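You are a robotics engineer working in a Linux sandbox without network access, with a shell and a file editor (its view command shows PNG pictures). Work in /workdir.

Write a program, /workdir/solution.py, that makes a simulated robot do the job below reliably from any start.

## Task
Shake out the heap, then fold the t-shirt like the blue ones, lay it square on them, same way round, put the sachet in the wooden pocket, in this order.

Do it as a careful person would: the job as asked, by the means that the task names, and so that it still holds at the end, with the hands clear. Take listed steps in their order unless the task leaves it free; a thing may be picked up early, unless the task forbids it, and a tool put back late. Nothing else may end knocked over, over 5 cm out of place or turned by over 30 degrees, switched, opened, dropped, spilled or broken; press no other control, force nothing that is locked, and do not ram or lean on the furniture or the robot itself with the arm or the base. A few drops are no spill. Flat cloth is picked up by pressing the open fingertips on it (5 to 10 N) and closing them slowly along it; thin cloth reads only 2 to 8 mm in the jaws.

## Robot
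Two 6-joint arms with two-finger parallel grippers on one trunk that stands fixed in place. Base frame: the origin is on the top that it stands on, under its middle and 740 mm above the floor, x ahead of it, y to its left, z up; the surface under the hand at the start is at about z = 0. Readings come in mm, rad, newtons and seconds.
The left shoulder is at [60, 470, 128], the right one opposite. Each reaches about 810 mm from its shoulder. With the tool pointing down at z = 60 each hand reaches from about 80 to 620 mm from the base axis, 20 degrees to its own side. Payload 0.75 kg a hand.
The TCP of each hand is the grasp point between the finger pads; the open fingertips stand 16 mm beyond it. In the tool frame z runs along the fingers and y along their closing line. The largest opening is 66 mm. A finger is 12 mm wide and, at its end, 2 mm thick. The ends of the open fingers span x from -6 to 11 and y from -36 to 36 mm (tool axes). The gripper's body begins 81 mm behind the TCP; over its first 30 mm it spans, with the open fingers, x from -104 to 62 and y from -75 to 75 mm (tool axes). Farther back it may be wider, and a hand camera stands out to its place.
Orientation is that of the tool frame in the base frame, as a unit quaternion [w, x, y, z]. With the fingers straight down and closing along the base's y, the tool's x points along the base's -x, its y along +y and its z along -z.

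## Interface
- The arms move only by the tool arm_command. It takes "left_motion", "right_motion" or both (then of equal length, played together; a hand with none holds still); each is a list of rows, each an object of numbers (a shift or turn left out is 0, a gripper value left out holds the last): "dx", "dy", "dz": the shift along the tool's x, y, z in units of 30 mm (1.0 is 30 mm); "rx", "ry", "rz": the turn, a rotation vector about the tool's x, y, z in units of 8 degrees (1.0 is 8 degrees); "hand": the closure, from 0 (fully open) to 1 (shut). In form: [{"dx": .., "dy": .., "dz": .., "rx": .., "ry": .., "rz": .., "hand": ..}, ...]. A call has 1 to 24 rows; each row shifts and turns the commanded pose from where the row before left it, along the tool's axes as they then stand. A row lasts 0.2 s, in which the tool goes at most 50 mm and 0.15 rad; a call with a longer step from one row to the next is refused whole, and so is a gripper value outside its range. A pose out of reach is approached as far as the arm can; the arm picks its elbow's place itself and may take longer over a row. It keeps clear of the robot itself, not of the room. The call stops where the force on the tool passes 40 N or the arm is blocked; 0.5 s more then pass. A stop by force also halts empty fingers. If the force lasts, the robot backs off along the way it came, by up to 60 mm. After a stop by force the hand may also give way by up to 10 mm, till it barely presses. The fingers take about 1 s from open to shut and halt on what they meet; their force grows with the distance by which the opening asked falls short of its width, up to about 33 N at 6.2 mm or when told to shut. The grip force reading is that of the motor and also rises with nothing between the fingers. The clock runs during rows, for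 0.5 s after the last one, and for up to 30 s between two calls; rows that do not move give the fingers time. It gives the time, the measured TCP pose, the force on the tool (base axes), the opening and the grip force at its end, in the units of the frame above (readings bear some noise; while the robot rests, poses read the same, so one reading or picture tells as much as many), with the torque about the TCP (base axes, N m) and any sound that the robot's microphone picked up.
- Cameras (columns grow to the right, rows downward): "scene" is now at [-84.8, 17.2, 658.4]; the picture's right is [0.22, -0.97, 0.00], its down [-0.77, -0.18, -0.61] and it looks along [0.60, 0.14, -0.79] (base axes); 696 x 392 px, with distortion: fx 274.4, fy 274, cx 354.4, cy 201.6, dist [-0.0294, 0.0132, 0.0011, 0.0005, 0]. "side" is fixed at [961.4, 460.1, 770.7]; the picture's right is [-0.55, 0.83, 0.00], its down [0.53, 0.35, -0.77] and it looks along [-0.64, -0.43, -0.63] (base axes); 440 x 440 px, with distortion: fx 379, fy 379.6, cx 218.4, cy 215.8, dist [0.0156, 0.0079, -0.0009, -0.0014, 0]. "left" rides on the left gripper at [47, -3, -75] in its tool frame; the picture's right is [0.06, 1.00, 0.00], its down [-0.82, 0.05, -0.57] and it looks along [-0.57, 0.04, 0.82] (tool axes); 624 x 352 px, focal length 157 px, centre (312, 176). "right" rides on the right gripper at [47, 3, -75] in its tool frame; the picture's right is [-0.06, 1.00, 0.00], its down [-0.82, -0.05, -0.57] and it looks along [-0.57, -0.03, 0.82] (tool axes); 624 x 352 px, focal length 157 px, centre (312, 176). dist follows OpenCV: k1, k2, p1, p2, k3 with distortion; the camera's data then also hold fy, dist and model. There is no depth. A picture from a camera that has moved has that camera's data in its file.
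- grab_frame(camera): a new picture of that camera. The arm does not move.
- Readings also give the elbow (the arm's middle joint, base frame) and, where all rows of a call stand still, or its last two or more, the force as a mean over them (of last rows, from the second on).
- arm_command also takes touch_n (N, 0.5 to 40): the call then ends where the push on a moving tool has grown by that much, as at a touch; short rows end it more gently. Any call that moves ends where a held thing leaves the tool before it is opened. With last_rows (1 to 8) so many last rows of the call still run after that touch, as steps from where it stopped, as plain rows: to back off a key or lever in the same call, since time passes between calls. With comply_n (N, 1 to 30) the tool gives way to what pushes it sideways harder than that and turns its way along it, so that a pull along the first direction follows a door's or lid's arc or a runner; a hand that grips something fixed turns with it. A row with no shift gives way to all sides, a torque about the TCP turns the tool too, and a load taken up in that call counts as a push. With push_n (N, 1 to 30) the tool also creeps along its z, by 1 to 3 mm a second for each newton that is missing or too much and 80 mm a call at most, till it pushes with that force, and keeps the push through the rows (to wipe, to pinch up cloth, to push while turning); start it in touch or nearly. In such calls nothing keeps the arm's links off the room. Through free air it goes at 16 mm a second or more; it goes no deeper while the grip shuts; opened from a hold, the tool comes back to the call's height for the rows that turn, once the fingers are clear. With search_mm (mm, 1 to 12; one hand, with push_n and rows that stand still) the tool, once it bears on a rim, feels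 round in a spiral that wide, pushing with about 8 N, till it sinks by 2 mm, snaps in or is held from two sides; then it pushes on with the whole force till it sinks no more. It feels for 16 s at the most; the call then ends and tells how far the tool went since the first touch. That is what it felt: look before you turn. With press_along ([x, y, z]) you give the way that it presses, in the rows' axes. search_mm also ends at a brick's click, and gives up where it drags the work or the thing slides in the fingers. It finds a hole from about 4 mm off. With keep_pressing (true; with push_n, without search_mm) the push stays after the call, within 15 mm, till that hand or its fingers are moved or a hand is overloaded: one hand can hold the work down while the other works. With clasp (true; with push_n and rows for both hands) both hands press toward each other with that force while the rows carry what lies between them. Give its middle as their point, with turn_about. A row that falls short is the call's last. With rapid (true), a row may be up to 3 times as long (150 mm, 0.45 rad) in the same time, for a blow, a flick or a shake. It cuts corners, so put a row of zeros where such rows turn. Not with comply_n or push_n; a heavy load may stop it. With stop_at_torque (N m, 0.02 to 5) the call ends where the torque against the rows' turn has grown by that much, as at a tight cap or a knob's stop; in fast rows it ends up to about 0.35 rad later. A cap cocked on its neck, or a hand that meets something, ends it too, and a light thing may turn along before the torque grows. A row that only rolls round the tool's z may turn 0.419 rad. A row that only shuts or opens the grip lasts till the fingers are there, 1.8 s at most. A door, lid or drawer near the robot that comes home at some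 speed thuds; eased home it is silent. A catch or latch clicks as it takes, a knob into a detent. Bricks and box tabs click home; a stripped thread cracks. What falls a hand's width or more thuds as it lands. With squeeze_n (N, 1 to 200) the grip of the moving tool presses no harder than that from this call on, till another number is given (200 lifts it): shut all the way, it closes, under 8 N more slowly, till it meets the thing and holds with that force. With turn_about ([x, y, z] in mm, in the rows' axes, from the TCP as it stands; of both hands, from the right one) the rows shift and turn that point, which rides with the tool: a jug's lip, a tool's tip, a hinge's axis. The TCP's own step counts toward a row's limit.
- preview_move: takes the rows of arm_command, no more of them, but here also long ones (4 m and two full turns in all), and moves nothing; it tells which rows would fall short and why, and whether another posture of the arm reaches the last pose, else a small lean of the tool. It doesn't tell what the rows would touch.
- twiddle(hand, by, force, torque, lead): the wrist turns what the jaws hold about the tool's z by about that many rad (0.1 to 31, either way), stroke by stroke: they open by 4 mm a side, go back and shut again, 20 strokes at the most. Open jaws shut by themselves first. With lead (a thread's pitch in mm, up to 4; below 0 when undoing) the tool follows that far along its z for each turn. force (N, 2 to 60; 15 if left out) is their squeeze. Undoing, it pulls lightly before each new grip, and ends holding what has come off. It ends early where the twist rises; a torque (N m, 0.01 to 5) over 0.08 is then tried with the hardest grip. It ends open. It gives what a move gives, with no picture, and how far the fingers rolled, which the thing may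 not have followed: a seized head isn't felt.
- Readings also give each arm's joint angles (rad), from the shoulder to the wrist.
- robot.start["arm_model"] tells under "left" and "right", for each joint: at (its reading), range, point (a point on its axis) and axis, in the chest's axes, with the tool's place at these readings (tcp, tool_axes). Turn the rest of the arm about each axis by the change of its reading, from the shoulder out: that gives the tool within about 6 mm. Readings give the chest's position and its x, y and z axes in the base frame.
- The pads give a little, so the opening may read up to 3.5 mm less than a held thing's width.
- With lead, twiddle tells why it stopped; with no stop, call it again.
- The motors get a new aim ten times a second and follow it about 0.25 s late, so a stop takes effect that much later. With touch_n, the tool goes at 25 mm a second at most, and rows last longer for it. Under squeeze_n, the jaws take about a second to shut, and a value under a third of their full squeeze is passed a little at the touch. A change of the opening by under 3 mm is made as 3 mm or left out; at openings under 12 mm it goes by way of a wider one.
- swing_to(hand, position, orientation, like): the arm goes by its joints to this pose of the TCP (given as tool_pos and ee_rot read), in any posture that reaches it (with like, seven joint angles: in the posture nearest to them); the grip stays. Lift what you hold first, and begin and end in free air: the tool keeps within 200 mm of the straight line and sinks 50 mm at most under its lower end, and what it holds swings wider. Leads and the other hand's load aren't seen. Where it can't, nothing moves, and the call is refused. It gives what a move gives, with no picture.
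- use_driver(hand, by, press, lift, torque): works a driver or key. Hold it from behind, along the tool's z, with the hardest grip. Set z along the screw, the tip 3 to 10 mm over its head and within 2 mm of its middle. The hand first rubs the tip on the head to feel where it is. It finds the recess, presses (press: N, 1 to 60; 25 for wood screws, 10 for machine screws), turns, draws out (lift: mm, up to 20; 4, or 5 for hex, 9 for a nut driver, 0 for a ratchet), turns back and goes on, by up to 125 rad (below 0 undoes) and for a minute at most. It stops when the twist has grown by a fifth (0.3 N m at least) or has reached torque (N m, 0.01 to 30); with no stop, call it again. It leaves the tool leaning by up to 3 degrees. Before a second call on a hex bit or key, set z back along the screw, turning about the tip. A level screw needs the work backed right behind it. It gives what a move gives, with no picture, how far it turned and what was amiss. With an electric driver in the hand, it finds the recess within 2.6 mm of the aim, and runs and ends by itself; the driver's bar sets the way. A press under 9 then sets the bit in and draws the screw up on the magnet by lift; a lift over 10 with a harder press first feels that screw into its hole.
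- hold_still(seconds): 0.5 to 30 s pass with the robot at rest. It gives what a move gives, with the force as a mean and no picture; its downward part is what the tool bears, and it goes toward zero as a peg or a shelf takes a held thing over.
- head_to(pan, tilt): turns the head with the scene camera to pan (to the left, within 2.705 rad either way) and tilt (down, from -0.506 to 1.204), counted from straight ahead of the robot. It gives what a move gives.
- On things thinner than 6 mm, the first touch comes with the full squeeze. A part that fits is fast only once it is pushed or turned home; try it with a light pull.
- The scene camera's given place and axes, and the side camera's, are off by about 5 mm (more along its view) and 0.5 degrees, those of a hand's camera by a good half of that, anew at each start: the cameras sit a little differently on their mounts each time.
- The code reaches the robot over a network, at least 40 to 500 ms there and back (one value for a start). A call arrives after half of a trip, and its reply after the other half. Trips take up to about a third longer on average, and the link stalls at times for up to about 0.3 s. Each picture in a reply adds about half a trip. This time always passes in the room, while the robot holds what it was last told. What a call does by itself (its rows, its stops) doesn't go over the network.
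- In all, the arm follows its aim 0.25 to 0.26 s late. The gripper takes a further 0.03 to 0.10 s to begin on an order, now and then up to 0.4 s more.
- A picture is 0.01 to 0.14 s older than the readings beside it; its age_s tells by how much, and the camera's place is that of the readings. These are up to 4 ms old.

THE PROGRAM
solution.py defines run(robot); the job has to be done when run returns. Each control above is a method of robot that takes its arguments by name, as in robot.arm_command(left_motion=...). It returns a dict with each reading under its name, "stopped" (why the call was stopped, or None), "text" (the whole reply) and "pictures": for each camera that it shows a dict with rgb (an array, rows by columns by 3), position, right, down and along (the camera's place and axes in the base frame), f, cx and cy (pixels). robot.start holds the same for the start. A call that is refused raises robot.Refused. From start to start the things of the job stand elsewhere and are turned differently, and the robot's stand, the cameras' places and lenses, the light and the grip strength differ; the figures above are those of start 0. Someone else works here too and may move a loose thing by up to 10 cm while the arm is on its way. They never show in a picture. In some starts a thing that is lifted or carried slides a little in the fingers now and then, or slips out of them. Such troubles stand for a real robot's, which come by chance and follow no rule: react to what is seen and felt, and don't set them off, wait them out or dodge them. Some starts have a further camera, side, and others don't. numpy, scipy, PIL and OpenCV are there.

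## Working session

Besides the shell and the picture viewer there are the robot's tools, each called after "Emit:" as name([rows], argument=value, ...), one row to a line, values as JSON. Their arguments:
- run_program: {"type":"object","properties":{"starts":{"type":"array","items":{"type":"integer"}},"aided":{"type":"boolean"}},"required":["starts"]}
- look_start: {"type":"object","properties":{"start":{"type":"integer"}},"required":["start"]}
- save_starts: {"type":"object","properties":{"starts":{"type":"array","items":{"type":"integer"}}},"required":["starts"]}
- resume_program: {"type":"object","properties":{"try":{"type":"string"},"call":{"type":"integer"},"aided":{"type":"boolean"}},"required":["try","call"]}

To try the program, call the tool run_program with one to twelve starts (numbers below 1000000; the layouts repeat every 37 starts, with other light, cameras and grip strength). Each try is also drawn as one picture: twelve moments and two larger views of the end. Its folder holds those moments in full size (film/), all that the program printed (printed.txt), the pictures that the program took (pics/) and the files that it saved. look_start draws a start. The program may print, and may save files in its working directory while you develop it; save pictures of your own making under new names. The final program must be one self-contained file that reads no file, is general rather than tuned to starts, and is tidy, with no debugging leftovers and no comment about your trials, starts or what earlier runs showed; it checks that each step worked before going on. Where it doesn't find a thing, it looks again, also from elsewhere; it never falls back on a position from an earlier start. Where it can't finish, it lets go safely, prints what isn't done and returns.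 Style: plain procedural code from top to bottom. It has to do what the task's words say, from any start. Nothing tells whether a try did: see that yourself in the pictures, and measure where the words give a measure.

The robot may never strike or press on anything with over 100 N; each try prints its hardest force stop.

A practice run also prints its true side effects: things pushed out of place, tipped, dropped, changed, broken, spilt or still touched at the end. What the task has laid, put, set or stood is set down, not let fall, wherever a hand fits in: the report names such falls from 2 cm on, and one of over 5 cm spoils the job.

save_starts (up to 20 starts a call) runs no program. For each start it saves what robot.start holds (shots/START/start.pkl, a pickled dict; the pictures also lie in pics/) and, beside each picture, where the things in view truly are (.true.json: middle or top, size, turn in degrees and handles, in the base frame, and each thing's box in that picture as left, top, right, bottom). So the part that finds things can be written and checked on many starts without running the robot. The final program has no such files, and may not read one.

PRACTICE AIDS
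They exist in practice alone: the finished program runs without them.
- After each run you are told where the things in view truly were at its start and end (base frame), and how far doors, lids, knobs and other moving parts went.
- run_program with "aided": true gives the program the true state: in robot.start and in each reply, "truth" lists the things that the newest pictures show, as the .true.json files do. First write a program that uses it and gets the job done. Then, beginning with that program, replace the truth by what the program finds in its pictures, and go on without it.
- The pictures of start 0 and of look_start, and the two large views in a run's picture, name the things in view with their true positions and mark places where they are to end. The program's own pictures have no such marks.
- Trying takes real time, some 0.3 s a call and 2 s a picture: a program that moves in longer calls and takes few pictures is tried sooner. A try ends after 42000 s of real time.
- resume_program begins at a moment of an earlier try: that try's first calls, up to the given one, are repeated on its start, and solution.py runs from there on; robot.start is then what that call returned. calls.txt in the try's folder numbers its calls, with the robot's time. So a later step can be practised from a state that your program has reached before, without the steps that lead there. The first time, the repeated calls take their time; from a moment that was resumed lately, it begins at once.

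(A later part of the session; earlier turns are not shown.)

Emit:
run_program(starts=[1005,122,126,116,123,127,112,124,139,115,125,128], aided=true)

```text
start 1005: the program ran to its end; ended at 175 s after 112 calls; force stops 0; side effects: linen board was pushed out of place; picture: runs/032_start1005/film.png
truly, at the start (base frame, mm): yellow t-shirt middle [288.0, 29.0, 32.0], its own corners (two of the hem, then the upper outer ends) [[363.0, 55.0, 1.0], [295.0, 28.0, 1.0], [213.0, 111.0, 1.0], [361.0, -30.0, 1.0]], the middle of its top edge [201.0, 28.0, 5.0], 20% lying open; sachet middle [334.0, -414.0, 11.0], turned -19.0 degrees; wooden pocket top [212.0, 323.0, 8.0], turned 94.0 degrees; folded blue t-shirt middle [389.0, 333.0, 39.0], turned 95.0 degrees; linen board middle [340.0, 332.0, 13.0], turned 94.0 degrees; folded blue t-shirt middle [384.0, 335.0, 18.0], turned 93.0 degrees
truly, at the end (base frame, mm): yellow t-shirt middle [299.0, 199.0, 63.0], its own corners (two of the hem, then the upper outer ends) [[222.0, 158.0, 62.0], [233.0, 254.0, 66.0], [259.0, 194.0, 74.0], [255.0, 207.0, 55.0]], the middle of its top edge [183.0, 207.0, 51.0], 30% lying open; sachet middle [334.0, -414.0, 11.0], turned -19.0 degrees; wooden pocket top [114.0, 216.0, 8.0], turned 86.0 degrees; folded blue t-shirt middle [291.0, 203.0, 39.0], turned 87.0 degrees; linen board middle [243.0, 208.0, 13.0], turned 86.0 degrees; folded blue t-shirt middle [290.0, 210.0, 18.0], turned 86.0 degrees

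start 122: the program ran to its end; ended at 181 s after 121 calls; force stops 0; side effects: linen board was pushed out of place; picture: runs/032_start122/film.png
truly, at the start (base frame, mm): yellow t-shirt middle [267.0, 68.0, 32.0], its own corners (two of the hem, then the upper outer ends) [[344.0, 86.0, 1.0], [274.0, 66.0, 1.0], [201.0, 157.0, 1.0], [334.0, 2.0, 1.0]], the middle of its top edge [180.0, 76.0, 5.0], 20% lying open; sachet middle [375.0, -385.0, 11.0], turned 93.0 degrees; wooden pocket top [221.0, 348.0, 8.0], turned 92.0 degrees; folded blue t-shirt middle [398.0, 350.0, 39.0], turned 92.0 degrees; linen board middle [350.0, 351.0, 13.0], turned 92.0 degrees; folded blue t-shirt middle [394.0, 353.0, 18.0], turned 91.0 degrees
truly, at the end (base frame, mm): yellow t-shirt middle [299.0, 181.0, 64.0], its own corners (two of the hem, then the upper outer ends) [[223.0, 143.0, 51.0], [232.0, 216.0, 60.0], [262.0, 126.0, 83.0], [261.0, 187.0, 66.0]], the middle of its top edge [176.0, 192.0, 49.0], 28% lying open; sachet middle [375.0, -385.0, 11.0], turned 93.0 degrees; wooden pocket top [117.0, 199.0, 8.0], turned 87.0 degrees; folded blue t-shirt middle [294.0, 189.0, 39.0], turned 88.0 degrees; linen board middle [246.0, 193.0, 13.0], turned 87.0 degrees; folded blue t-shirt middle [293.0, 195.0, 18.0], turned 87.0 degrees

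start 126: the program ran to its end; ended at 174 s after 113 calls; force stops 0; side effects: linen board was pushed out of place; picture: runs/032_start126/film.png
truly, at the start (base frame, mm): yellow t-shirt middle [313.0, 21.0, 32.0], its own corners (two of the hem, then the upper outer ends) [[392.0, 13.0, 1.0], [320.0, 17.0, 1.0], [281.0, 127.0, 1.0], [355.0, -64.0, 1.0]], the middle of its top edge [235.0, 58.0, 5.0], 21% lying open; sachet middle [446.0, -422.0, 11.0], turned 89.0 degrees; wooden pocket top [269.0, 350.0, 8.0], turned 84.0 degrees; folded blue t-shirt middle [445.0, 330.0, 39.0], turned 85.0 degrees; linen board middle [397.0, 337.0, 13.0], turned 84.0 degrees; folded blue t-shirt middle [444.0, 339.0, 18.0], turned 84.0 degrees
truly, at the end (base frame, mm): yellow t-shirt middle [345.0, 197.0, 62.0], its own corners (two of the hem, then the upper outer ends) [[264.0, 175.0, 66.0], [276.0, 242.0, 56.0], [293.0, 182.0, 72.0], [325.0, 190.0, 58.0]], the middle of its top edge [231.0, 229.0, 51.0], 29% lying open; sachet middle [446.0, -422.0, 11.0], turned 89.0 degrees; wooden pocket top [164.0, 233.0, 8.0], turned 82.0 degrees; folded blue t-shirt middle [339.0, 205.0, 39.0], turned 82.0 degrees; linen board middle [291.0, 214.0, 13.0], turned 82.0 degrees; folded blue t-shirt middle [338.0, 216.0, 18.0], turned 81.0 degrees

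start 116: the program ran to its end; ended at 252 s after 119 calls; force stops 0; side effects: none; picture: runs/032_start116/film.png
truly, at the start (base frame, mm): yellow t-shirt middle [465.0, 34.0, 32.0], its own corners (two of the hem, then the upper outer ends) [[540.0, 60.0, 1.0], [472.0, 33.0, 1.0], [390.0, 116.0, 1.0], [538.0, -25.0, 1.0]], the middle of its top edge [378.0, 33.0, 5.0], 20% lying open; sachet middle [524.0, -381.0, 11.0], turned -3.0 degrees; wooden pocket top [394.0, 301.0, 8.0], turned 102.0 degrees; linen board middle [521.0, 327.0, 13.0], turned 102.0 degrees; folded blue t-shirt middle [569.0, 335.0, 39.0], turned 102.0 degrees; folded blue t-shirt middle [565.0, 333.0, 18.0], turned 101.0 degrees
truly, at the end (base frame, mm): yellow t-shirt middle [269.0, -50.0, 14.0], its own corners (two of the hem, then the upper outer ends) [[177.0, -57.0, 20.0], [195.0, 12.0, 5.0], [261.0, -107.0, 27.0], [303.0, -54.0, 9.0]], the middle of its top edge [160.0, -52.0, 2.0], 28% lying open; sachet middle [524.0, -381.0, 11.0], turned -3.0 degrees; wooden pocket top [394.0, 301.0, 8.0], turned 102.0 degrees; linen board middle [521.0, 327.0, 13.0], turned 102.0 degrees

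start 123: the program ran to its end; ended at 221 s after 105 calls; force stops 0; side effects: linen board was pushed out of place; picture: runs/032_start123/film.png
truly, at the start (base frame, mm): yellow t-shirt middle [335.0, -26.0, 32.0], its own corners (two of the hem, then the upper outer ends) [[408.0, 6.0, 1.0], [343.0, -27.0, 1.0], [255.0, 50.0, 1.0], [413.0, -79.0, 1.0]], the middle of its top edge [249.0, -33.0, 5.0], 21% lying open; sachet middle [414.0, -434.0, 11.0], turned 58.0 degrees; wooden pocket top [223.0, 294.0, 8.0], turned 94.0 degrees; folded blue t-shirt middle [400.0, 305.0, 39.0], turned 95.0 degrees; linen board middle [352.0, 304.0, 13.0], turned 94.0 degrees; folded blue t-shirt middle [396.0, 306.0, 18.0], turned 94.0 degrees
truly, at the end (base frame, mm): yellow t-shirt middle [357.0, 230.0, 61.0], its own corners (two of the hem, then the upper outer ends) [[274.0, 242.0, 66.0], [299.0, 303.0, 58.0], [313.0, 201.0, 72.0], [332.0, 244.0, 54.0]], the middle of its top edge [252.0, 285.0, 50.0], 30% lying open; sachet middle [414.0, -434.0, 11.0], turned 58.0 degrees; wooden pocket top [192.0, 302.0, 8.0], turned 67.0 degrees; linen board middle [310.0, 252.0, 13.0], turned 67.0 degrees; folded blue t-shirt middle [354.0, 231.0, 39.0], turned 68.0 degrees; folded blue t-shirt middle [356.0, 233.0, 18.0], turned 66.0 degrees

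start 127: the program ran to its end; ended at 215 s after 112 calls; force stops 0; side effects: linen board was pushed out of place; picture: runs/032_start127/film.png
truly, at the start (base frame, mm): yellow t-shirt middle [389.0, 2.0, 32.0], its own corners (two of the hem, then the upper outer ends) [[463.0, 30.0, 1.0], [396.0, 1.0, 1.0], [313.0, 82.0, 1.0], [464.0, -55.0, 1.0]], the middle of its top edge [302.0, -1.0, 5.0], 21% lying open; sachet middle [420.0, -461.0, 11.0], turned 85.0 degrees; wooden pocket top [233.0, 292.0, 8.0], turned 100.0 degrees; folded blue t-shirt middle [408.0, 321.0, 39.0], turned 101.0 degrees; linen board middle [359.0, 315.0, 13.0], turned 100.0 degrees; folded blue t-shirt middle [403.0, 320.0, 18.0], turned 100.0 degrees
truly, at the end (base frame, mm): yellow t-shirt middle [293.0, 189.0, 63.0], its own corners (two of the hem, then the upper outer ends) [[210.0, 143.0, 70.0], [207.0, 225.0, 67.0], [245.0, 177.0, 77.0], [240.0, 196.0, 67.0]], the middle of its top edge [185.0, 184.0, 51.0], 28% lying open; sachet middle [420.0, -461.0, 11.0], turned 85.0 degrees; wooden pocket top [119.0, 205.0, 8.0], turned 87.0 degrees; folded blue t-shirt middle [296.0, 192.0, 39.0], turned 87.0 degrees; linen board middle [248.0, 197.0, 13.0], turned 87.0 degrees; folded blue t-shirt middle [294.0, 199.0, 18.0], turned 86.0 degrees

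start 112: the program ran to its end; ended at 253 s after 140 calls; force stops 0; side effects: none; picture: runs/032_start112/film.png
truly, at the start (base frame, mm): yellow t-shirt middle [370.0, 87.0, 32.0], its own corners (two of the hem, then the upper outer ends) [[449.0, 83.0, 1.0], [376.0, 83.0, 1.0], [332.0, 191.0, 1.0], [416.0, 5.0, 1.0]], the middle of its top edge [289.0, 119.0, 5.0], 21% lying open; sachet middle [429.0, -423.0, 11.0], turned 106.0 degrees; wooden pocket top [261.0, 388.0, 8.0], turned 86.0 degrees; folded blue t-shirt middle [438.0, 372.0, 39.0], turned 86.0 degrees; linen board middle [390.0, 378.0, 13.0], turned 86.0 degrees; folded blue t-shirt middle [437.0, 380.0, 18.0], turned 85.0 degrees
truly, at the end (base frame, mm): yellow t-shirt middle [234.0, -63.0, 8.0], its own corners (two of the hem, then the upper outer ends) [[359.0, 128.0, 2.0], [150.0, 145.0, 2.0], [236.0, -99.0, 8.0], [389.0, -178.0, 1.0]], the middle of its top edge [167.0, -272.0, 10.0], 60% lying open; sachet middle [429.0, -423.0, 11.0], turned 106.0 degrees; wooden pocket top [261.0, 388.0, 8.0], turned 86.0 degrees; linen board middle [390.0, 378.0, 13.0], turned 86.0 degrees; folded blue t-shirt middle [438.0, 372.0, 39.0], turned 86.0 degrees; folded blue t-shirt middle [437.0, 380.0, 18.0], turned 85.0 degrees

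start 124: the program ran to its end; ended at 244 s after 128 calls; force stops 0; side effects: linen board was pushed out of place; picture: runs/032_start124/film.png
truly, at the start (base frame, mm): yellow t-shirt middle [457.0, 139.0, 32.0], its own corners (two of the hem, then the upper outer ends) [[536.0, 140.0, 1.0], [463.0, 135.0, 1.0], [412.0, 240.0, 1.0], [508.0, 60.0, 1.0]], the middle of its top edge [374.0, 165.0, 5.0], 21% lying open; sachet middle [540.0, -302.0, 11.0], turned 8.0 degrees; wooden pocket top [350.0, 432.0, 8.0], turned 93.0 degrees; linen board middle [478.0, 438.0, 13.0], turned 93.0 degrees; folded blue t-shirt middle [527.0, 437.0, 39.0], turned 93.0 degrees; folded blue t-shirt middle [522.0, 440.0, 18.0], turned 92.0 degrees
truly, at the end (base frame, mm): yellow t-shirt middle [315.0, 209.0, 64.0], its own corners (two of the hem, then the upper outer ends) [[212.0, 116.0, 64.0], [258.0, 259.0, 66.0], [282.0, 173.0, 60.0], [280.0, 237.0, 65.0]], the middle of its top edge [194.0, 217.0, 51.0], 29% lying open; sachet middle [540.0, -302.0, 11.0], turned 8.0 degrees; wooden pocket top [132.0, 216.0, 8.0], turned 87.0 degrees; folded blue t-shirt middle [309.0, 206.0, 39.0], turned 88.0 degrees; linen board middle [261.0, 211.0, 13.0], turned 87.0 degrees; folded blue t-shirt middle [308.0, 213.0, 18.0], turned 87.0 degrees

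start 139: the program ran to its end; ended at 250 s after 161 calls; force stops 0; side effects: none; picture: runs/032_start139/film.png
truly, at the start (base frame, mm): yellow t-shirt middle [531.0, 142.0, 32.0], its own corners (two of the hem, then the upper outer ends) [[607.0, 167.0, 1.0], [539.0, 141.0, 1.0], [458.0, 225.0, 1.0], [604.0, 82.0, 1.0]], the middle of its top edge [445.0, 143.0, 5.0], 21% lying open; sachet middle [498.0, -326.0, 11.0], turned 111.0 degrees; wooden pocket top [359.0, 443.0, 8.0], turned 82.0 degrees; folded blue t-shirt middle [534.0, 415.0, 39.0], turned 83.0 degrees; linen board middle [487.0, 424.0, 13.0], turned 82.0 degrees; folded blue t-shirt middle [534.0, 426.0, 18.0], turned 81.0 degrees
truly, at the end (base frame, mm): yellow t-shirt middle [295.0, -43.0, 14.0], its own corners (two of the hem, then the upper outer ends) [[215.0, -81.0, 12.0], [210.0, -22.0, 8.0], [319.0, 4.0, 12.0], [299.0, -18.0, 5.0]], the middle of its top edge [170.0, -75.0, 2.0], 30% lying open; sachet middle [498.0, -326.0, 11.0], turned 111.0 degrees; wooden pocket top [359.0, 443.0, 8.0], turned 82.0 degrees; linen board middle [487.0, 424.0, 13.0], turned 82.0 degrees; folded blue t-shirt middle [534.0, 415.0, 39.0], turned 83.0 degrees; folded blue t-shirt middle [534.0, 426.0, 18.0], turned 81.0 degrees

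start 115: the program ran to its end; ended at 200 s after 121 calls; force stops 0; side effects: linen board was pushed out of place; picture: runs/032_start115/film.png
truly, at the start (base frame, mm): yellow t-shirt middle [271.0, 15.0, 32.0], its own corners (two of the hem, then the upper outer ends) [[341.0, 52.0, 1.0], [279.0, 15.0, 1.0], [185.0, 85.0, 1.0], [353.0, -32.0, 1.0]], the middle of its top edge [185.0, 1.0, 5.0], 20% lying open; sachet middle [401.0, -437.0, 11.0], turned -6.0 degrees; wooden pocket top [261.0, 345.0, 8.0], turned 86.0 degrees; folded blue t-shirt middle [438.0, 329.0, 39.0], turned 86.0 degrees; linen board middle [390.0, 335.0, 13.0], turned 86.0 degrees; folded blue t-shirt middle [436.0, 337.0, 18.0], turned 85.0 degrees
truly, at the end (base frame, mm): yellow t-shirt middle [369.0, 225.0, 61.0], its own corners (two of the hem, then the upper outer ends) [[269.0, 252.0, 55.0], [298.0, 293.0, 55.0], [317.0, 213.0, 70.0], [329.0, 253.0, 55.0]], the middle of its top edge [259.0, 258.0, 53.0], 29% lying open; sachet middle [401.0, -437.0, 11.0], turned -6.0 degrees; wooden pocket top [200.0, 298.0, 8.0], turned 66.0 degrees; linen board middle [319.0, 246.0, 13.0], turned 66.0 degrees; folded blue t-shirt middle [362.0, 224.0, 39.0], turned 67.0 degrees; folded blue t-shirt middle [364.0, 226.0, 18.0], turned 66.0 degrees
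Not done: the t-shirt is on the pile, but its edges are not square with it.

start 125: the program ran to its end; ended at 208 s after 120 calls; force stops 0; side effects: linen board was pushed out of place; picture: runs/032_start125/film.png
truly, at the start (base frame, mm): yellow t-shirt middle [418.0, -15.0, 32.0], its own corners (two of the hem, then the upper outer ends) [[494.0, 8.0, 1.0], [426.0, -17.0, 1.0], [347.0, 69.0, 1.0], [490.0, -76.0, 1.0]], the middle of its top edge [332.0, -13.0, 5.0], 20% lying open; sachet middle [407.0, -456.0, 11.0], turned 6.0 degrees; wooden pocket top [265.0, 319.0, 8.0], turned 83.0 degrees; folded blue t-shirt middle [441.0, 296.0, 39.0], turned 84.0 degrees; linen board middle [393.0, 304.0, 13.0], turned 83.0 degrees; folded blue t-shirt middle [440.0, 306.0, 18.0], turned 83.0 degrees
truly, at the end (base frame, mm): yellow t-shirt middle [347.0, 179.0, 62.0], its own corners (two of the hem, then the upper outer ends) [[233.0, 89.0, 59.0], [253.0, 225.0, 58.0], [313.0, 143.0, 66.0], [289.0, 184.0, 54.0]], the middle of its top edge [240.0, 189.0, 52.0], 29% lying open; sachet middle [407.0, -456.0, 11.0], turned 6.0 degrees; wooden pocket top [174.0, 203.0, 8.0], turned 82.0 degrees; linen board middle [302.0, 186.0, 13.0], turned 82.0 degrees; folded blue t-shirt middle [349.0, 177.0, 39.0], turned 83.0 degrees; folded blue t-shirt middle [349.0, 188.0, 18.0], turned 82.0 degrees

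start 128: the program ran to its end; ended at 178 s after 116 calls; force stops 0; side effects: linen board was pushed out of place; picture: runs/032_start128/film.png
truly, at the start (base frame, mm): yellow t-shirt middle [327.0, 45.0, 32.0], its own corners (two of the hem, then the upper outer ends) [[402.0, 19.0, 1.0], [332.0, 39.0, 1.0], [318.0, 155.0, 1.0], [348.0, -47.0, 1.0]], the middle of its top edge [258.0, 97.0, 5.0], 21% lying open; sachet middle [435.0, -394.0, 11.0], turned 35.0 degrees; wooden pocket top [259.0, 370.0, 8.0], turned 80.0 degrees; folded blue t-shirt middle [433.0, 337.0, 39.0], turned 81.0 degrees; linen board middle [386.0, 348.0, 13.0], turned 80.0 degrees; folded blue t-shirt middle [433.0, 348.0, 18.0], turned 79.0 degrees
truly, at the end (base frame, mm): yellow t-shirt middle [358.0, 190.0, 62.0], its own corners (two of the hem, then the upper outer ends) [[261.0, 159.0, 59.0], [280.0, 235.0, 60.0], [326.0, 176.0, 61.0], [368.0, 123.0, 58.0]], the middle of its top edge [247.0, 231.0, 51.0], 31% lying open; sachet middle [435.0, -394.0, 11.0], turned 35.0 degrees; wooden pocket top [177.0, 239.0, 8.0], turned 77.0 degrees; linen board middle [303.0, 210.0, 13.0], turned 77.0 degrees; folded blue t-shirt middle [349.0, 196.0, 39.0], turned 77.0 degrees; folded blue t-shirt middle [349.0, 206.0, 18.0], turned 76.0 degrees
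Not done: the t-shirt is on the pile, but its edges are not square with it.
```

```bash
cd /workdir/runs && ls | tail -15 && for s in 1005 122 126 116 123 127 112 124 139 115 125 128; do echo "=== $s"; grep -E "layout|MISHAP|MISSED|STOPPED|on pile|   off |half|packet|strip|hem now|shake out|^end|not found|frame|reach" 032_start$s/log.txt | cut -c1-220; done
```

```text
027_start121
027_start139
027_start141
032_start1005
032_start112
032_start115
032_start116
032_start122
032_start123
032_start124
032_start125
032_start126
032_start127
032_start128
032_start139
=== 1005
layout 6 {'PEEL_HEIGHT': 110.0, 'SHOULDER_GRIP': (31.0, 19.0, 40.0)}
== 3.0 shake out [None] hem 10.8 area 29344.0 print False
   MISSED ['left']
   frame [489.2 -75.6 178.7] width 320 cover 0.798
   reach [601, 469]
== 41.4 shake out [None, 'spread'] hem 1.5 area 112140.0 print True
   frame [100.8 -40.6  -2.4] width 312 cover 1.0
   reach [647, 567]
== 66.0 shake out [None, 'spread', 'hem'] hem 3.1 area 141940.0 print False
== 112.1 strip [296.  -46.8  -1. ] [-207.  231.] [(20, 88, 84), (60, 88, 88), (100, 91, 91), (140, 92, 94), (180, 90, 94), (220, 87, 89), (260, 85, 86), (300, 84, 82), (340, 81, 79), (380, 74, 76)]
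   hem now [-114.  -10.]
== 136.7 packet [234. 228.] [-156.   86.]
   half [120.  93.] frame [252.6 -54.3  -1.8] grips {'left': array([83., 44.]), 'right': array([ 83., -44.])}
   off [-10.  -4.]
== 174.4 on pile: near far left left right right [ 6. -0. 10. -3. 13.  8.]
=== 122
layout 11 {'PEEL_HEIGHT': 110.0, 'SHOULDER_GRIP': (31.0, 19.0, 40.0)}
== 2.9 shake out [None] hem 17.9 area 31320.0 print False
   frame [498.2 -51.2 181.7] width 327 cover 0.772
   reach [599, 472]
== 31.2 shake out [None, 'spread'] hem 1.5 area 108940.0 print True
   MISSED ['right']
   frame [124.6 -37.2  -4.9] width 318 cover 1.0
   reach [676, 574]
== 63.2 shake out [None, 'spread', 'hem'] hem 3.3 area 146348.0 print False
   MISSED ['right']
== 117.8 strip [317.6 -59.6  -3.3] [-212.  234.] [(20, 83, 85), (60, 85, 87), (100, 90, 89), (140, 88, 88), (180, 86, 86), (220, 84, 84), (260, 83, 82), (300, 79, 78), (340, 76, 75), (380, 71, 73)]
   hem now [-113.    8.]
== 142.2 packet [237. 243.] [-169.   85.]
   half [123.  89.] frame [267.4 -48.8  -5. ] grips {'left': array([89., 44.]), 'right': array([ 92., -44.])}
   off [ 5. -2.]
== 180.1 on pile: near far left left right right [ 14.   9.   2.  -8.  11. -10.]
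=== 126
layout 15 {'PEEL_HEIGHT': 110.0, 'SHOULDER_GRIP': (31.0, 19.0, 40.0)}
== 3.0 shake out [None] hem 13.0 area 31132.0 print False
   MISSED ['right']
   frame [ 466.   -57.9 -178.3] width 323 cover 0.778
   reach [605, 465]
== 36.5 shake out [None, 'spread'] hem 1.5 area 107236.0 print True
   frame [122.1 -35.2  -4.7] width 322 cover 1.0
   reach [672, 574]
== 61.8 shake out [None, 'spread', 'hem'] hem 3.0 area 148896.0 print False
== 112.7 strip [318.6 -59.5  -4.1] [-209.  226.] [(20, 88, 80), (60, 88, 84), (100, 90, 90), (140, 92, 93), (180, 90, 93), (220, 88, 90), (260, 86, 88), (300, 84, 83), (340, 81, 80), (380, 76, 75)]
   hem now [-111.   27.]
== 133.2 packet [223. 241.] [-163.   89.]
   half [121.  92.] frame [272.7 -35.9  -7.8] grips {'left': array([89., 44.]), 'right': array([ 89., -44.])}
   off [ 4. -6.]
== 173.1 on pile: near far left left right right [ 9.  4.  4. -6. 21. -2.]
=== 116
layout 5 {'PEEL_HEIGHT': 65.0, 'SHOULDER_GRIP': (31.0, 19.0, 40.0)}
== 3.9 shake out [None] hem 12.7 area 29340.0 print False
   STOPPED 30.6 stopped in row 5 (right hand): the held thing left the tool; the commanded pose is now the measured one []
   MISHAP RuntimeError: stopped in row 5 (right hand): the held thing left the tool; the commanded pose is now the measured one
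== 45.0 shake out [None, 'put down'] hem 8.2 area 53140.0 print False
== 80.1 shake out [None, 'put down', 'spread'] hem 8.7 area 98384.0 print False
   frame [489.  -82.4 177.5] width 315 cover 0.78
   reach [600, 471]
== 109.3 shake out [None, 'put down', 'spread', 'spread'] hem 1.2 area 105104.0 print False
   MISSED ['right']
   frame [128.  -48.5  -0.5] width 317 cover 1.0
   reach [662, 594]
== 148.7 shake out [None, 'put down', 'spread', 'spread', 'hem'] hem 2.7 area 148336.0 print False
== 207.9 strip [324.6 -47.6   1.2] [-203.  234.] [(20, 89, 87), (60, 91, 89), (100, 92, 92), (140, 91, 91), (180, 90, 90), (220, 88, 87), (260, 85, 85), (300, 84, 82), (340, 79, 78), (380, 72, 79)]
   MISSED ['right']
   hem now [-134.   13.]
== 242.3 packet [218. 230.] [-172.   59.]
   MISHAP RuntimeError: the board is not where it was seen
=== 123
layout 12 {'PEEL_HEIGHT': 65.0, 'SHOULDER_GRIP': (31.0, 19.0, 40.0)}
== 3.8 shake out [None] hem 10.5 area 30800.0 print False
   frame [497.1 -66.5 180.8] width 322 cover 0.748
   reach [608, 463]
== 35.9 shake out [None, 'spread'] hem 1.7 area 105764.0 print False
   frame [127.3 -51.    1.3] width 322 cover 1.0
   reach [652, 601]
== 67.1 shake out [None, 'spread', 'hem'] hem 2.6 area 151996.0 print False
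== 126.1 strip [329.8 -44.9   2.8] [-214.  227.] [(20, 84, 83), (60, 86, 86), (100, 88, 89), (140, 89, 88), (180, 89, 88), (220, 87, 88), (260, 87, 86), (300, 85, 84), (340, 83, 83), (380, 79, 81)]
   hem now [-125.   15.]
== 158.0 packet [220. 239.] [-168.   72.]
   half [117.  91.] frame [271.5 -33.4   1.6] grips {'left': array([81., 44.]), 'right': array([ 82., -44.])}
   off [-7.  2.]
== 218.1 on pile: near far left left right right [12. -3. 12. -1. 11. -2.]
=== 127
layout 16 {'PEEL_HEIGHT': 65.0, 'SHOULDER_GRIP': (31.0, 19.0, 40.0)}
== 3.5 shake out [None] hem 13.2 area 29724.0 print False
   MISSED ['right']
   frame [455.6 -98.3 179.5] width 318 cover 0.754
   reach [630, 441]
== 54.1 shake out [None, 'spread'] hem 1.7 area 102988.0 print False
   frame [126.2 -39.5  -1.8] width 316 cover 1.0
   reach [662, 591]
== 87.5 shake out [None, 'spread', 'hem'] hem 1.9 area 142928.0 print False
== 142.1 strip [ 3.248e+02 -4.760e+01 -2.000e-01] [-209.  231.] [(20, 89, 82), (60, 89, 87), (100, 91, 91), (140, 91, 93), (180, 89, 93), (220, 88, 90), (260, 86, 88), (300, 83, 82), (340, 82, 78), (380, 77, 72)]
   hem now [-123.   -6.]
== 165.7 packet [230. 236.] [-167.   75.]
   half [116.  92.] frame [266.5 -54.2  -5. ] grips {'left': array([83., 44.]), 'right': array([ 84., -44.])}
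   off [-4. -4.]
== 213.0 on pile: near far left left right right [ 8. -0.  7. -7. 22. -3.]
=== 112
layout 1 {'PEEL_HEIGHT': 110.0, 'SHOULDER_GRIP': (28.0, 24.0, 40.0)}
== 3.2 shake out [None] hem 12.1 area 29740.0 print False
   frame [ 463.9  -37.4 -176.3] width 323 cover 0.779
   reach [599, 471]
== 35.5 shake out [None, 'spread'] hem 1.6 area 107736.0 print False
   MISSED ['right']
   frame [136.8 -47.9  -3.9] width 316 cover 1.0
   reach [687, 583]
== 71.1 shake out [None, 'spread', 'hem'] hem 2.5 area 141716.0 print False
== 125.5 strip [340.  -74.1  -6.4] [-212.  228.] [(20, 88, 81), (60, 87, 85), (100, 89, 88), (140, 87, 89), (180, 86, 88), (220, 86, 88), (260, 85, 85), (300, 84, 83), (340, 81, 80), (380, 76, 80)]
   unreachable? left [582. -63.  21.] [-0.71459152  1.08784065  0.66895752 -0.51496696  0.60404666  0.52076022]
   unreachable? left [580. -63.   1.] [-0.71748934  1.10567579  0.70016743 -0.54968417  0.56034144  0.56158817]
   MISSED ['left']
   MISHAP RuntimeError: a hand lost what it held
== 153.0 packet [383. 427.] [-152.  288.]
== 153.0 strip [383.3 -97.6  -3.6] [-198.  245.] [(20, 83, 78), (60, 87, 86), (100, 89, 89), (140, 89, 90), (180, 88, 89), (220, 87, 88), (260, 87, 86), (300, 85, 83), (340, 84, 79), (380, 76, 84)]
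   no reach left [[643. -78.  -8.]
   unreachable? left [661. -80.  21.] None
   STOPPED 158.6 None ['left hand out of reach, approached as far as the arm can: row 1 (row 1: the arm is stretched; short by 2.0 mm and 0.105 rad)']
   STOPPED 160.3 None ['left hand out of reach, approached as far as the arm can: row 1 (row 1: joint 2 at its end (1 is at the shoulder); short by 3.0 mm and 0.105 rad)']
   STOPPED 161.2 None ['left hand out of reach, approached as far as the arm can: row 1 (row 1: joint 2 at its end (1 is at the shoulder); short by 6.0 mm and 0.227 rad)']
   MISHAP RuntimeError: a place is out of reach
== 168.4 packet [386. 429.] [-198.  234.]
== 168.4 strip [384.4 -97.6  -3.4] [-199.  233.] [(20, 84, 78), (60, 87, 85), (100, 89, 89), (140, 89, 90), (180, 88, 89), (220, 87, 88), (260, 86, 85), (300, 85, 83), (340, 84, 79), (380, 78, 85)]
   no reach left [[652. -80.  -8.]
   unreachable? left [656. -86.  21.] None
   STOPPED 174.1 None ['left hand out of reach, approached as far as the arm can: row 1 (row 1: the arm is stretched; short by 2.0 mm and 0.105 rad)']
   STOPPED 175.7 None ['left hand out of reach, approached as far as the arm can: row 1 (row 1: joint 2 at its end (1 is at the shoulder); short by 3.0 mm and 0.087 rad)']
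   STOPPED 176.7 None ['left hand out of reach, approached as far as the arm can: row 1 (row 1: joint 2 at its end (1 is at the shoulder); short by 5.0 mm and 0.209 rad)']
   MISHAP RuntimeError: a place is out of reach
== 183.6 packet [387. 429.] [-199.  233.]
   MISHAP RuntimeError: the shoulders do not stay on the hem
== 186.4 shake out [None] hem inf area 68852.0 print False
== 210.3 shake out [None, 'spread'] hem 11.7 area 53404.0 print False
   MISSED ['right']
== 249.3 shake out [None, 'spread', 'spread'] hem 9.8 area 89720.0 print True
    shirt, frame = shake_out()
    move, held = 'spread', spread_heap(cam, shirt, ends, half)
=== 124
layout 13 {'PEEL_HEIGHT': 110.0, 'SHOULDER_GRIP': (28.0, 24.0, 40.0)}
== 3.2 shake out [None] hem 8.6 area 33004.0 print False
   MISSED ['right']
   frame [ 486.8  -41.3 -176.3] width 324 cover 0.774
   reach [603, 467]
== 44.8 shake out [None, 'spread'] hem 1.7 area 107344.0 print True
   MISSED ['right']
   frame [129.1 -39.6  -4.7] width 317 cover 1.0
   reach [680, 577]
== 84.5 shake out [None, 'spread', 'hem'] hem 3.1 area 148072.0 print False
   MISSED ['right']
== 147.1 strip [324.1 -60.6  -2.6] [-212.  234.] [(20, 97, 84), (60, 96, 90), (100, 94, 96), (140, 93, 95), (180, 91, 93), (220, 91, 93), (260, 89, 91), (300, 89, 86), (340, 85, 84), (380, 82, 79)]
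   MISSED ['left']
   hem now [-115.    5.]
== 186.9 packet [239. 244.] [-159.   87.]
   half [124.  98.] frame [281.  -55.6  -5.4] grips {'left': array([81., 44.]), 'right': array([ 84., -44.])}
   off [-4. -1.]
== 241.8 on pile: near far left left right right [16. -1. 16.  2. 20. -1.]
=== 139
layout 28 {'PEEL_HEIGHT': 110.0, 'SHOULDER_GRIP': (28.0, 24.0, 40.0)}
== 3.0 shake out [None] hem 11.2 area 31980.0 print False
   MISSED ['left']
== 30.2 shake out [None, 'nearer'] hem 15.3 area 37876.0 print False
   MISSED ['left']
   MISSED ['left']
   MISSED ['left']
   MISHAP RuntimeError: the fingers get no hold of the heap
== 63.6 shake out [None, 'nearer', 'mishap'] hem 11.9 area 38764.0 print False
   MISSED ['left']
   MISSED ['left']
   MISHAP RuntimeError: a hand lost what it held
== 106.0 shake out [None, 'nearer', 'mishap', 'put down'] hem 10.7 area 57552.0 print True
   MISSED ['left']
   frame [ 441.7  -50.8 -176.8] width 320 cover 0.744
   reach [609, 463]
== 139.2 shake out [None, 'nearer', 'mishap', 'put down', 'spread'] hem 2.5 area 103732.0 print False
   frame [131.1 -61.4   4. ] width 317 cover 1.0
   reach [646, 611]
== 163.5 shake out [None, 'nearer', 'mishap', 'put down', 'spread', 'hem'] hem 2.2 area 145564.0 print False
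   MISSED ['left']
== 215.9 strip [336.6 -28.4   7.5] [-212.  224.] [(20, 89, 88), (60, 92, 93), (100, 95, 99), (140, 100, 100), (180, 100, 96), (220, 98, 94), (260, 95, 93), (300, 92, 90), (340, 89, 89), (380, 84, 91)]
   MISSED ['left']
   hem now [-145.   -4.]
== 247.8 packet [237. 232.] [-185.   59.]
=== 115
layout 4 {'PEEL_HEIGHT': 65.0, 'SHOULDER_GRIP': (28.0, 24.0, 40.0)}
== 3.2 shake out [None] hem 11.1 area 29144.0 print False
   frame [493.8 -63.1 180. ] width 317 cover 0.754
   reach [598, 473]
== 33.5 shake out [None, 'spread'] hem 1.8 area 103472.0 print False
   frame [133.6 -51.7  -0. ] width 313 cover 1.0
   reach [665, 599]
== 59.0 shake out [None, 'spread', 'hem'] hem 2.9 area 146392.0 print False
== 108.3 strip [334.7 -48.7   2.1] [-212.  223.] [(20, 92, 83), (60, 90, 88), (100, 89, 91), (140, 89, 91), (180, 90, 88), (220, 89, 88), (260, 89, 85), (300, 88, 85), (340, 83, 84), (380, 77, 84)]
   MISSED ['right']
   hem now [-143.   13.]
== 139.2 packet [222. 231.] [-182.   62.]
   MISHAP RuntimeError: the t-shirt is not where it was seen
   half [115.  96.] frame [265.7 -44.   -1.1] grips {'left': array([79., 44.]), 'right': array([ 78., -44.])}
   off [ -8. -12.]
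   off [-1. -2.]
== 198.6 on pile: near far left left right right [  6.  -7.   8.  -5.  26. -12.]
=== 125
layout 14 {'PEEL_HEIGHT': 65.0, 'SHOULDER_GRIP': (28.0, 24.0, 40.0)}
== 3.2 shake out [None] hem 9.7 area 30552.0 print False
   frame [487.8 -46.8 182.1] width 319 cover 0.775
   reach [597, 474]
== 35.4 shake out [None, 'spread'] hem 1.9 area 106172.0 print True
   frame [129.4 -40.9  -3.9] width 317 cover 1.0
   reach [677, 581]
== 63.2 shake out [None, 'spread', 'hem'] hem 2.9 area 144296.0 print False
== 114.7 strip [324.2 -62.8  -3.3] [-210.  229.] [(20, 86, 82), (60, 87, 85), (100, 88, 87), (140, 87, 87), (180, 85, 87), (220, 83, 85), (260, 82, 83), (300, 82, 80), (340, 80, 78), (380, 75, 76)]
   MISSED ['left', 'right']
   hem now [-132.  -14.]
== 150.1 packet [233. 225.] [-163.   76.]
   half [114.  90.] frame [271.3 -70.   -1. ] grips {'left': array([81., 44.]), 'right': array([ 83., -44.])}
   off [ -1. -18.]
   off [ 2. -2.]
== 205.8 on pile: near far left left right right [10. -7.  6.  4. 23. -8.]
=== 128
layout 17 {'PEEL_HEIGHT': 65.0, 'SHOULDER_GRIP': (28.0, 24.0, 40.0)}
== 3.4 shake out [None] hem 12.7 area 29580.0 print False
   frame [ 463.1  -42.6 -175.9] width 319 cover 0.77
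   reach [607, 463]
== 27.8 shake out [None, 'spread'] hem 1.8 area 106704.0 print True
   frame [138.5 -59.1  -1. ] width 315 cover 1.0
   reach [679, 594]
== 57.0 shake out [None, 'spread', 'hem'] hem 2.9 area 138160.0 print False
== 103.5 strip [ 3.411e+02 -6.330e+01  1.000e-01] [-213.  221.] [(20, 86, 83), (60, 87, 88), (100, 91, 92), (140, 93, 95), (180, 93, 93), (220, 95, 93), (260, 93, 90), (300, 90, 89), (340, 89, 91), (380, 87, 93)]
   MISSED ['left']
   hem now [-151.    3.]
== 132.4 packet [230. 226.] [-185.   51.]
   half [115.  99.] frame [264.2 -68.9   2.2] grips {'left': array([85., 44.]), 'right': array([ 83., -44.])}
   off [-2. -5.]
== 177.7 on pile: near far left left right right [ 9. -3. 10. -1. 25.  7.]
```

```bash
cd /workdir/runs && cat ../dev/fin3.py; cat ../dev/st2.py; python3 ../dev/fin3.py 032_start1005 032_start122 032_start126 032_start123 032_start127 032_start124 032_start115 032_start125 032_start128
```

```text
"""fin3.py runs..: packet before the lift, shirt on the pile from above, and the last side crop"""
import sys,glob,re; sys.path.insert(0,'/workdir/dev'); sys.path.insert(0,'/workdir')
from tv import load
import numpy as np, cv2, os, solution as m
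m.log=lambda *a:None
H=int(os.environ.get('H',310))
def view(c,fr,z,n=155):
    S=2*n/H; uu,vv=np.meshgrid(n-S*np.arange(H),n-S*np.arange(H),indexing='ij')
    im=cv2.remap(c['rgb'],m.project(c,m.on_level(m.place(np.stack([uu,vv],-1),fr),z)),None,cv2.INTER_CUBIC)[:,:,::-1].copy()
    for v in(-94,94): im[::5,int((n+v)/S)]=(255,0,0)
    for u in(-114,114): im[int((n+u)/S),::5]=(255,0,0)
    return im
def crop(c,p,r=200):
    px=m.project(c,np.array([p],float))[0]; s=r*c['f']/np.linalg.norm(p-c['position'])
    M=np.float32([[H/2/s,0,H/2-px[0]*H/2/s],[0,H/2/s,H/2-px[1]*H/2/s]])
    return cv2.warpAffine(c['rgb'][:,:,::-1].copy(),M,(H,H),flags=cv2.INTER_CUBIC)
def timed(r,cam):
    import json
    T=[l.split() for l in open(r+'/calls.txt')]; g=[float(t[1]) for t in T if len(t)>3 and t[3]=='grab_frame']
    fs=sorted(glob.glob(r+'/pics/*.png')); return fs
if __name__=='__main__':
  rows=[]
  for r in sys.argv[1:]:
    L=open(r+'/log.txt').read(); g=re.findall(r'hang pile \[([^\]]*)\]',L); s=re.findall(r'frame \[([^\]]*)\] grips',L)
    if not g: continue
    pile=np.array(g[-1].split(),float); fr=np.array(s[-1].split(),float)
    fs=sorted(glob.glob(r+'/pics/*_scene.png'))[1:]; cams=[load(f) for f in fs]; m.S['table']=m.find_table(cams[0])
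    on=[i for i,c in enumerate(cams) if m.sample(m.colours(c,62)['yellow'],m.place(np.array([[-30,50],[-30,-50],[30,55.]]),pile)).min()>.5 and i>6]
    k=on[0]; n=[i for i in on if i<k+8 and all(j in on for j in range(k,i+1))]
    last=k+int(os.environ.get('K',2))+len(g)-1
    row=[view(cams[k-1],fr,20),view(cams[last],pile,62)]
    sd=[f for f in sorted(glob.glob(r+'/pics/*_side.png')) if '000_' not in f]
    row.append(crop(load(sd[-1]),np.array([*pile[:2],45]),170) if sd else crop(cams[last],np.array([*pile[:2],45]),190))
    cv2.putText(row[0],r.split('start')[-1],(4,20),0,0.7,(0,0,255),2); rows+=row
  n=int(os.environ.get('N',6))
  while len(rows)%n: rows.append(rows[0]*0)
  cv2.imwrite('/workdir/view/m.png',np.vstack([np.hstack(rows[i:i+n]) for i in range(0,len(rows),n)]))
"""st2.py runs..: per run: flat, after waist, strip, mid-carry, packet in the strip frame (uses order of hand pictures)"""
import sys,re,glob; sys.path.insert(0,'/workdir/dev'); sys.path.insert(0,'/workdir')
from tv import load
import numpy as np, cv2, os, solution as m
m.log=lambda *a:None
def times(r):
    g=[float(t[1]) for t in (l.split() for l in open(r+'/calls.txt')) if len(t)>3 and t[3]=='grab_frame']
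    fs=[f for f in sorted(glob.glob(r+'/pics/*.png')) if '/000_' not in f]
    return list(zip(g,fs))
def at(r,t,cam='scene',k=0):
    T=[(a,f) for a,f in times(r) if cam in f]; i=int(np.argmin([abs(a-0.2-t) for a,f in T])); return T[min(i+k,len(T)-1)][1]
if __name__=='__main__':
  rows=[]; s=float(os.environ.get('S',1.5))
  for r in sys.argv[1:]:
    L=open(r+'/log.txt').read(); g=re.findall(r'== ([\d.]+) strip \[([^\]]*)\]',L)
    if not g: continue
    ts=float(g[0][0]); fr=np.array(g[0][1].split(),float)
    w=[float(x) for x in re.findall(r'== ([\d.]+) sides waist',L) if float(x)<=ts]; c=[float(x) for x in re.findall(r'== ([\d.]+) sides cuff',L) if float(x)<=ts]
    p=[float(x) for x in re.findall(r'== ([\d.]+) packet',L)]
    F={'flat':lambda:at(r,w[-2]),'waist':lambda:at(r,w[-1]),'strip':lambda:at(r,ts),'mid':lambda:at(r,p[-1],k=-1),'packet':lambda:at(r,p[-1])}
    for k in os.environ.get('K','flat,waist,strip,mid,packet').split(','):
        W=250 if k in('flat','waist') else 135
        uu,vv=np.meshgrid(np.arange(270,-240,-s),np.arange(W,-W,-s),indexing='ij')
        try: cam=load(F[k]())
        except Exception: rows.append(np.zeros(uu.shape+(3,),np.uint8)); continue
        im=cv2.remap(cam['rgb'],m.project(cam,m.on_level(m.place(np.stack([uu,vv],-1),fr),6)),None,cv2.INTER_CUBIC)[:,:,::-1].copy()
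        for v in(-94,94): im[::4,int((W+v)/s)]=(255,0,0)
        cv2.putText(im,r.split('start')[-1],(4,16),0,0.55,(0,0,255),2); rows.append(im)
  out=[[]]
  for im in rows:
    if sum(x.shape[1] for x in out[-1])+im.shape[1]>int(os.environ.get('W',1900)): out.append([])
    out[-1].append(im)
  out=[np.hstack(o) for o in out]; w=max(o.shape[1] for o in out)
  cv2.imwrite('/workdir/view/m.png',np.vstack([np.pad(o,((0,0),(0,w-o.shape[1]),(0,0))) for o in out]))
```

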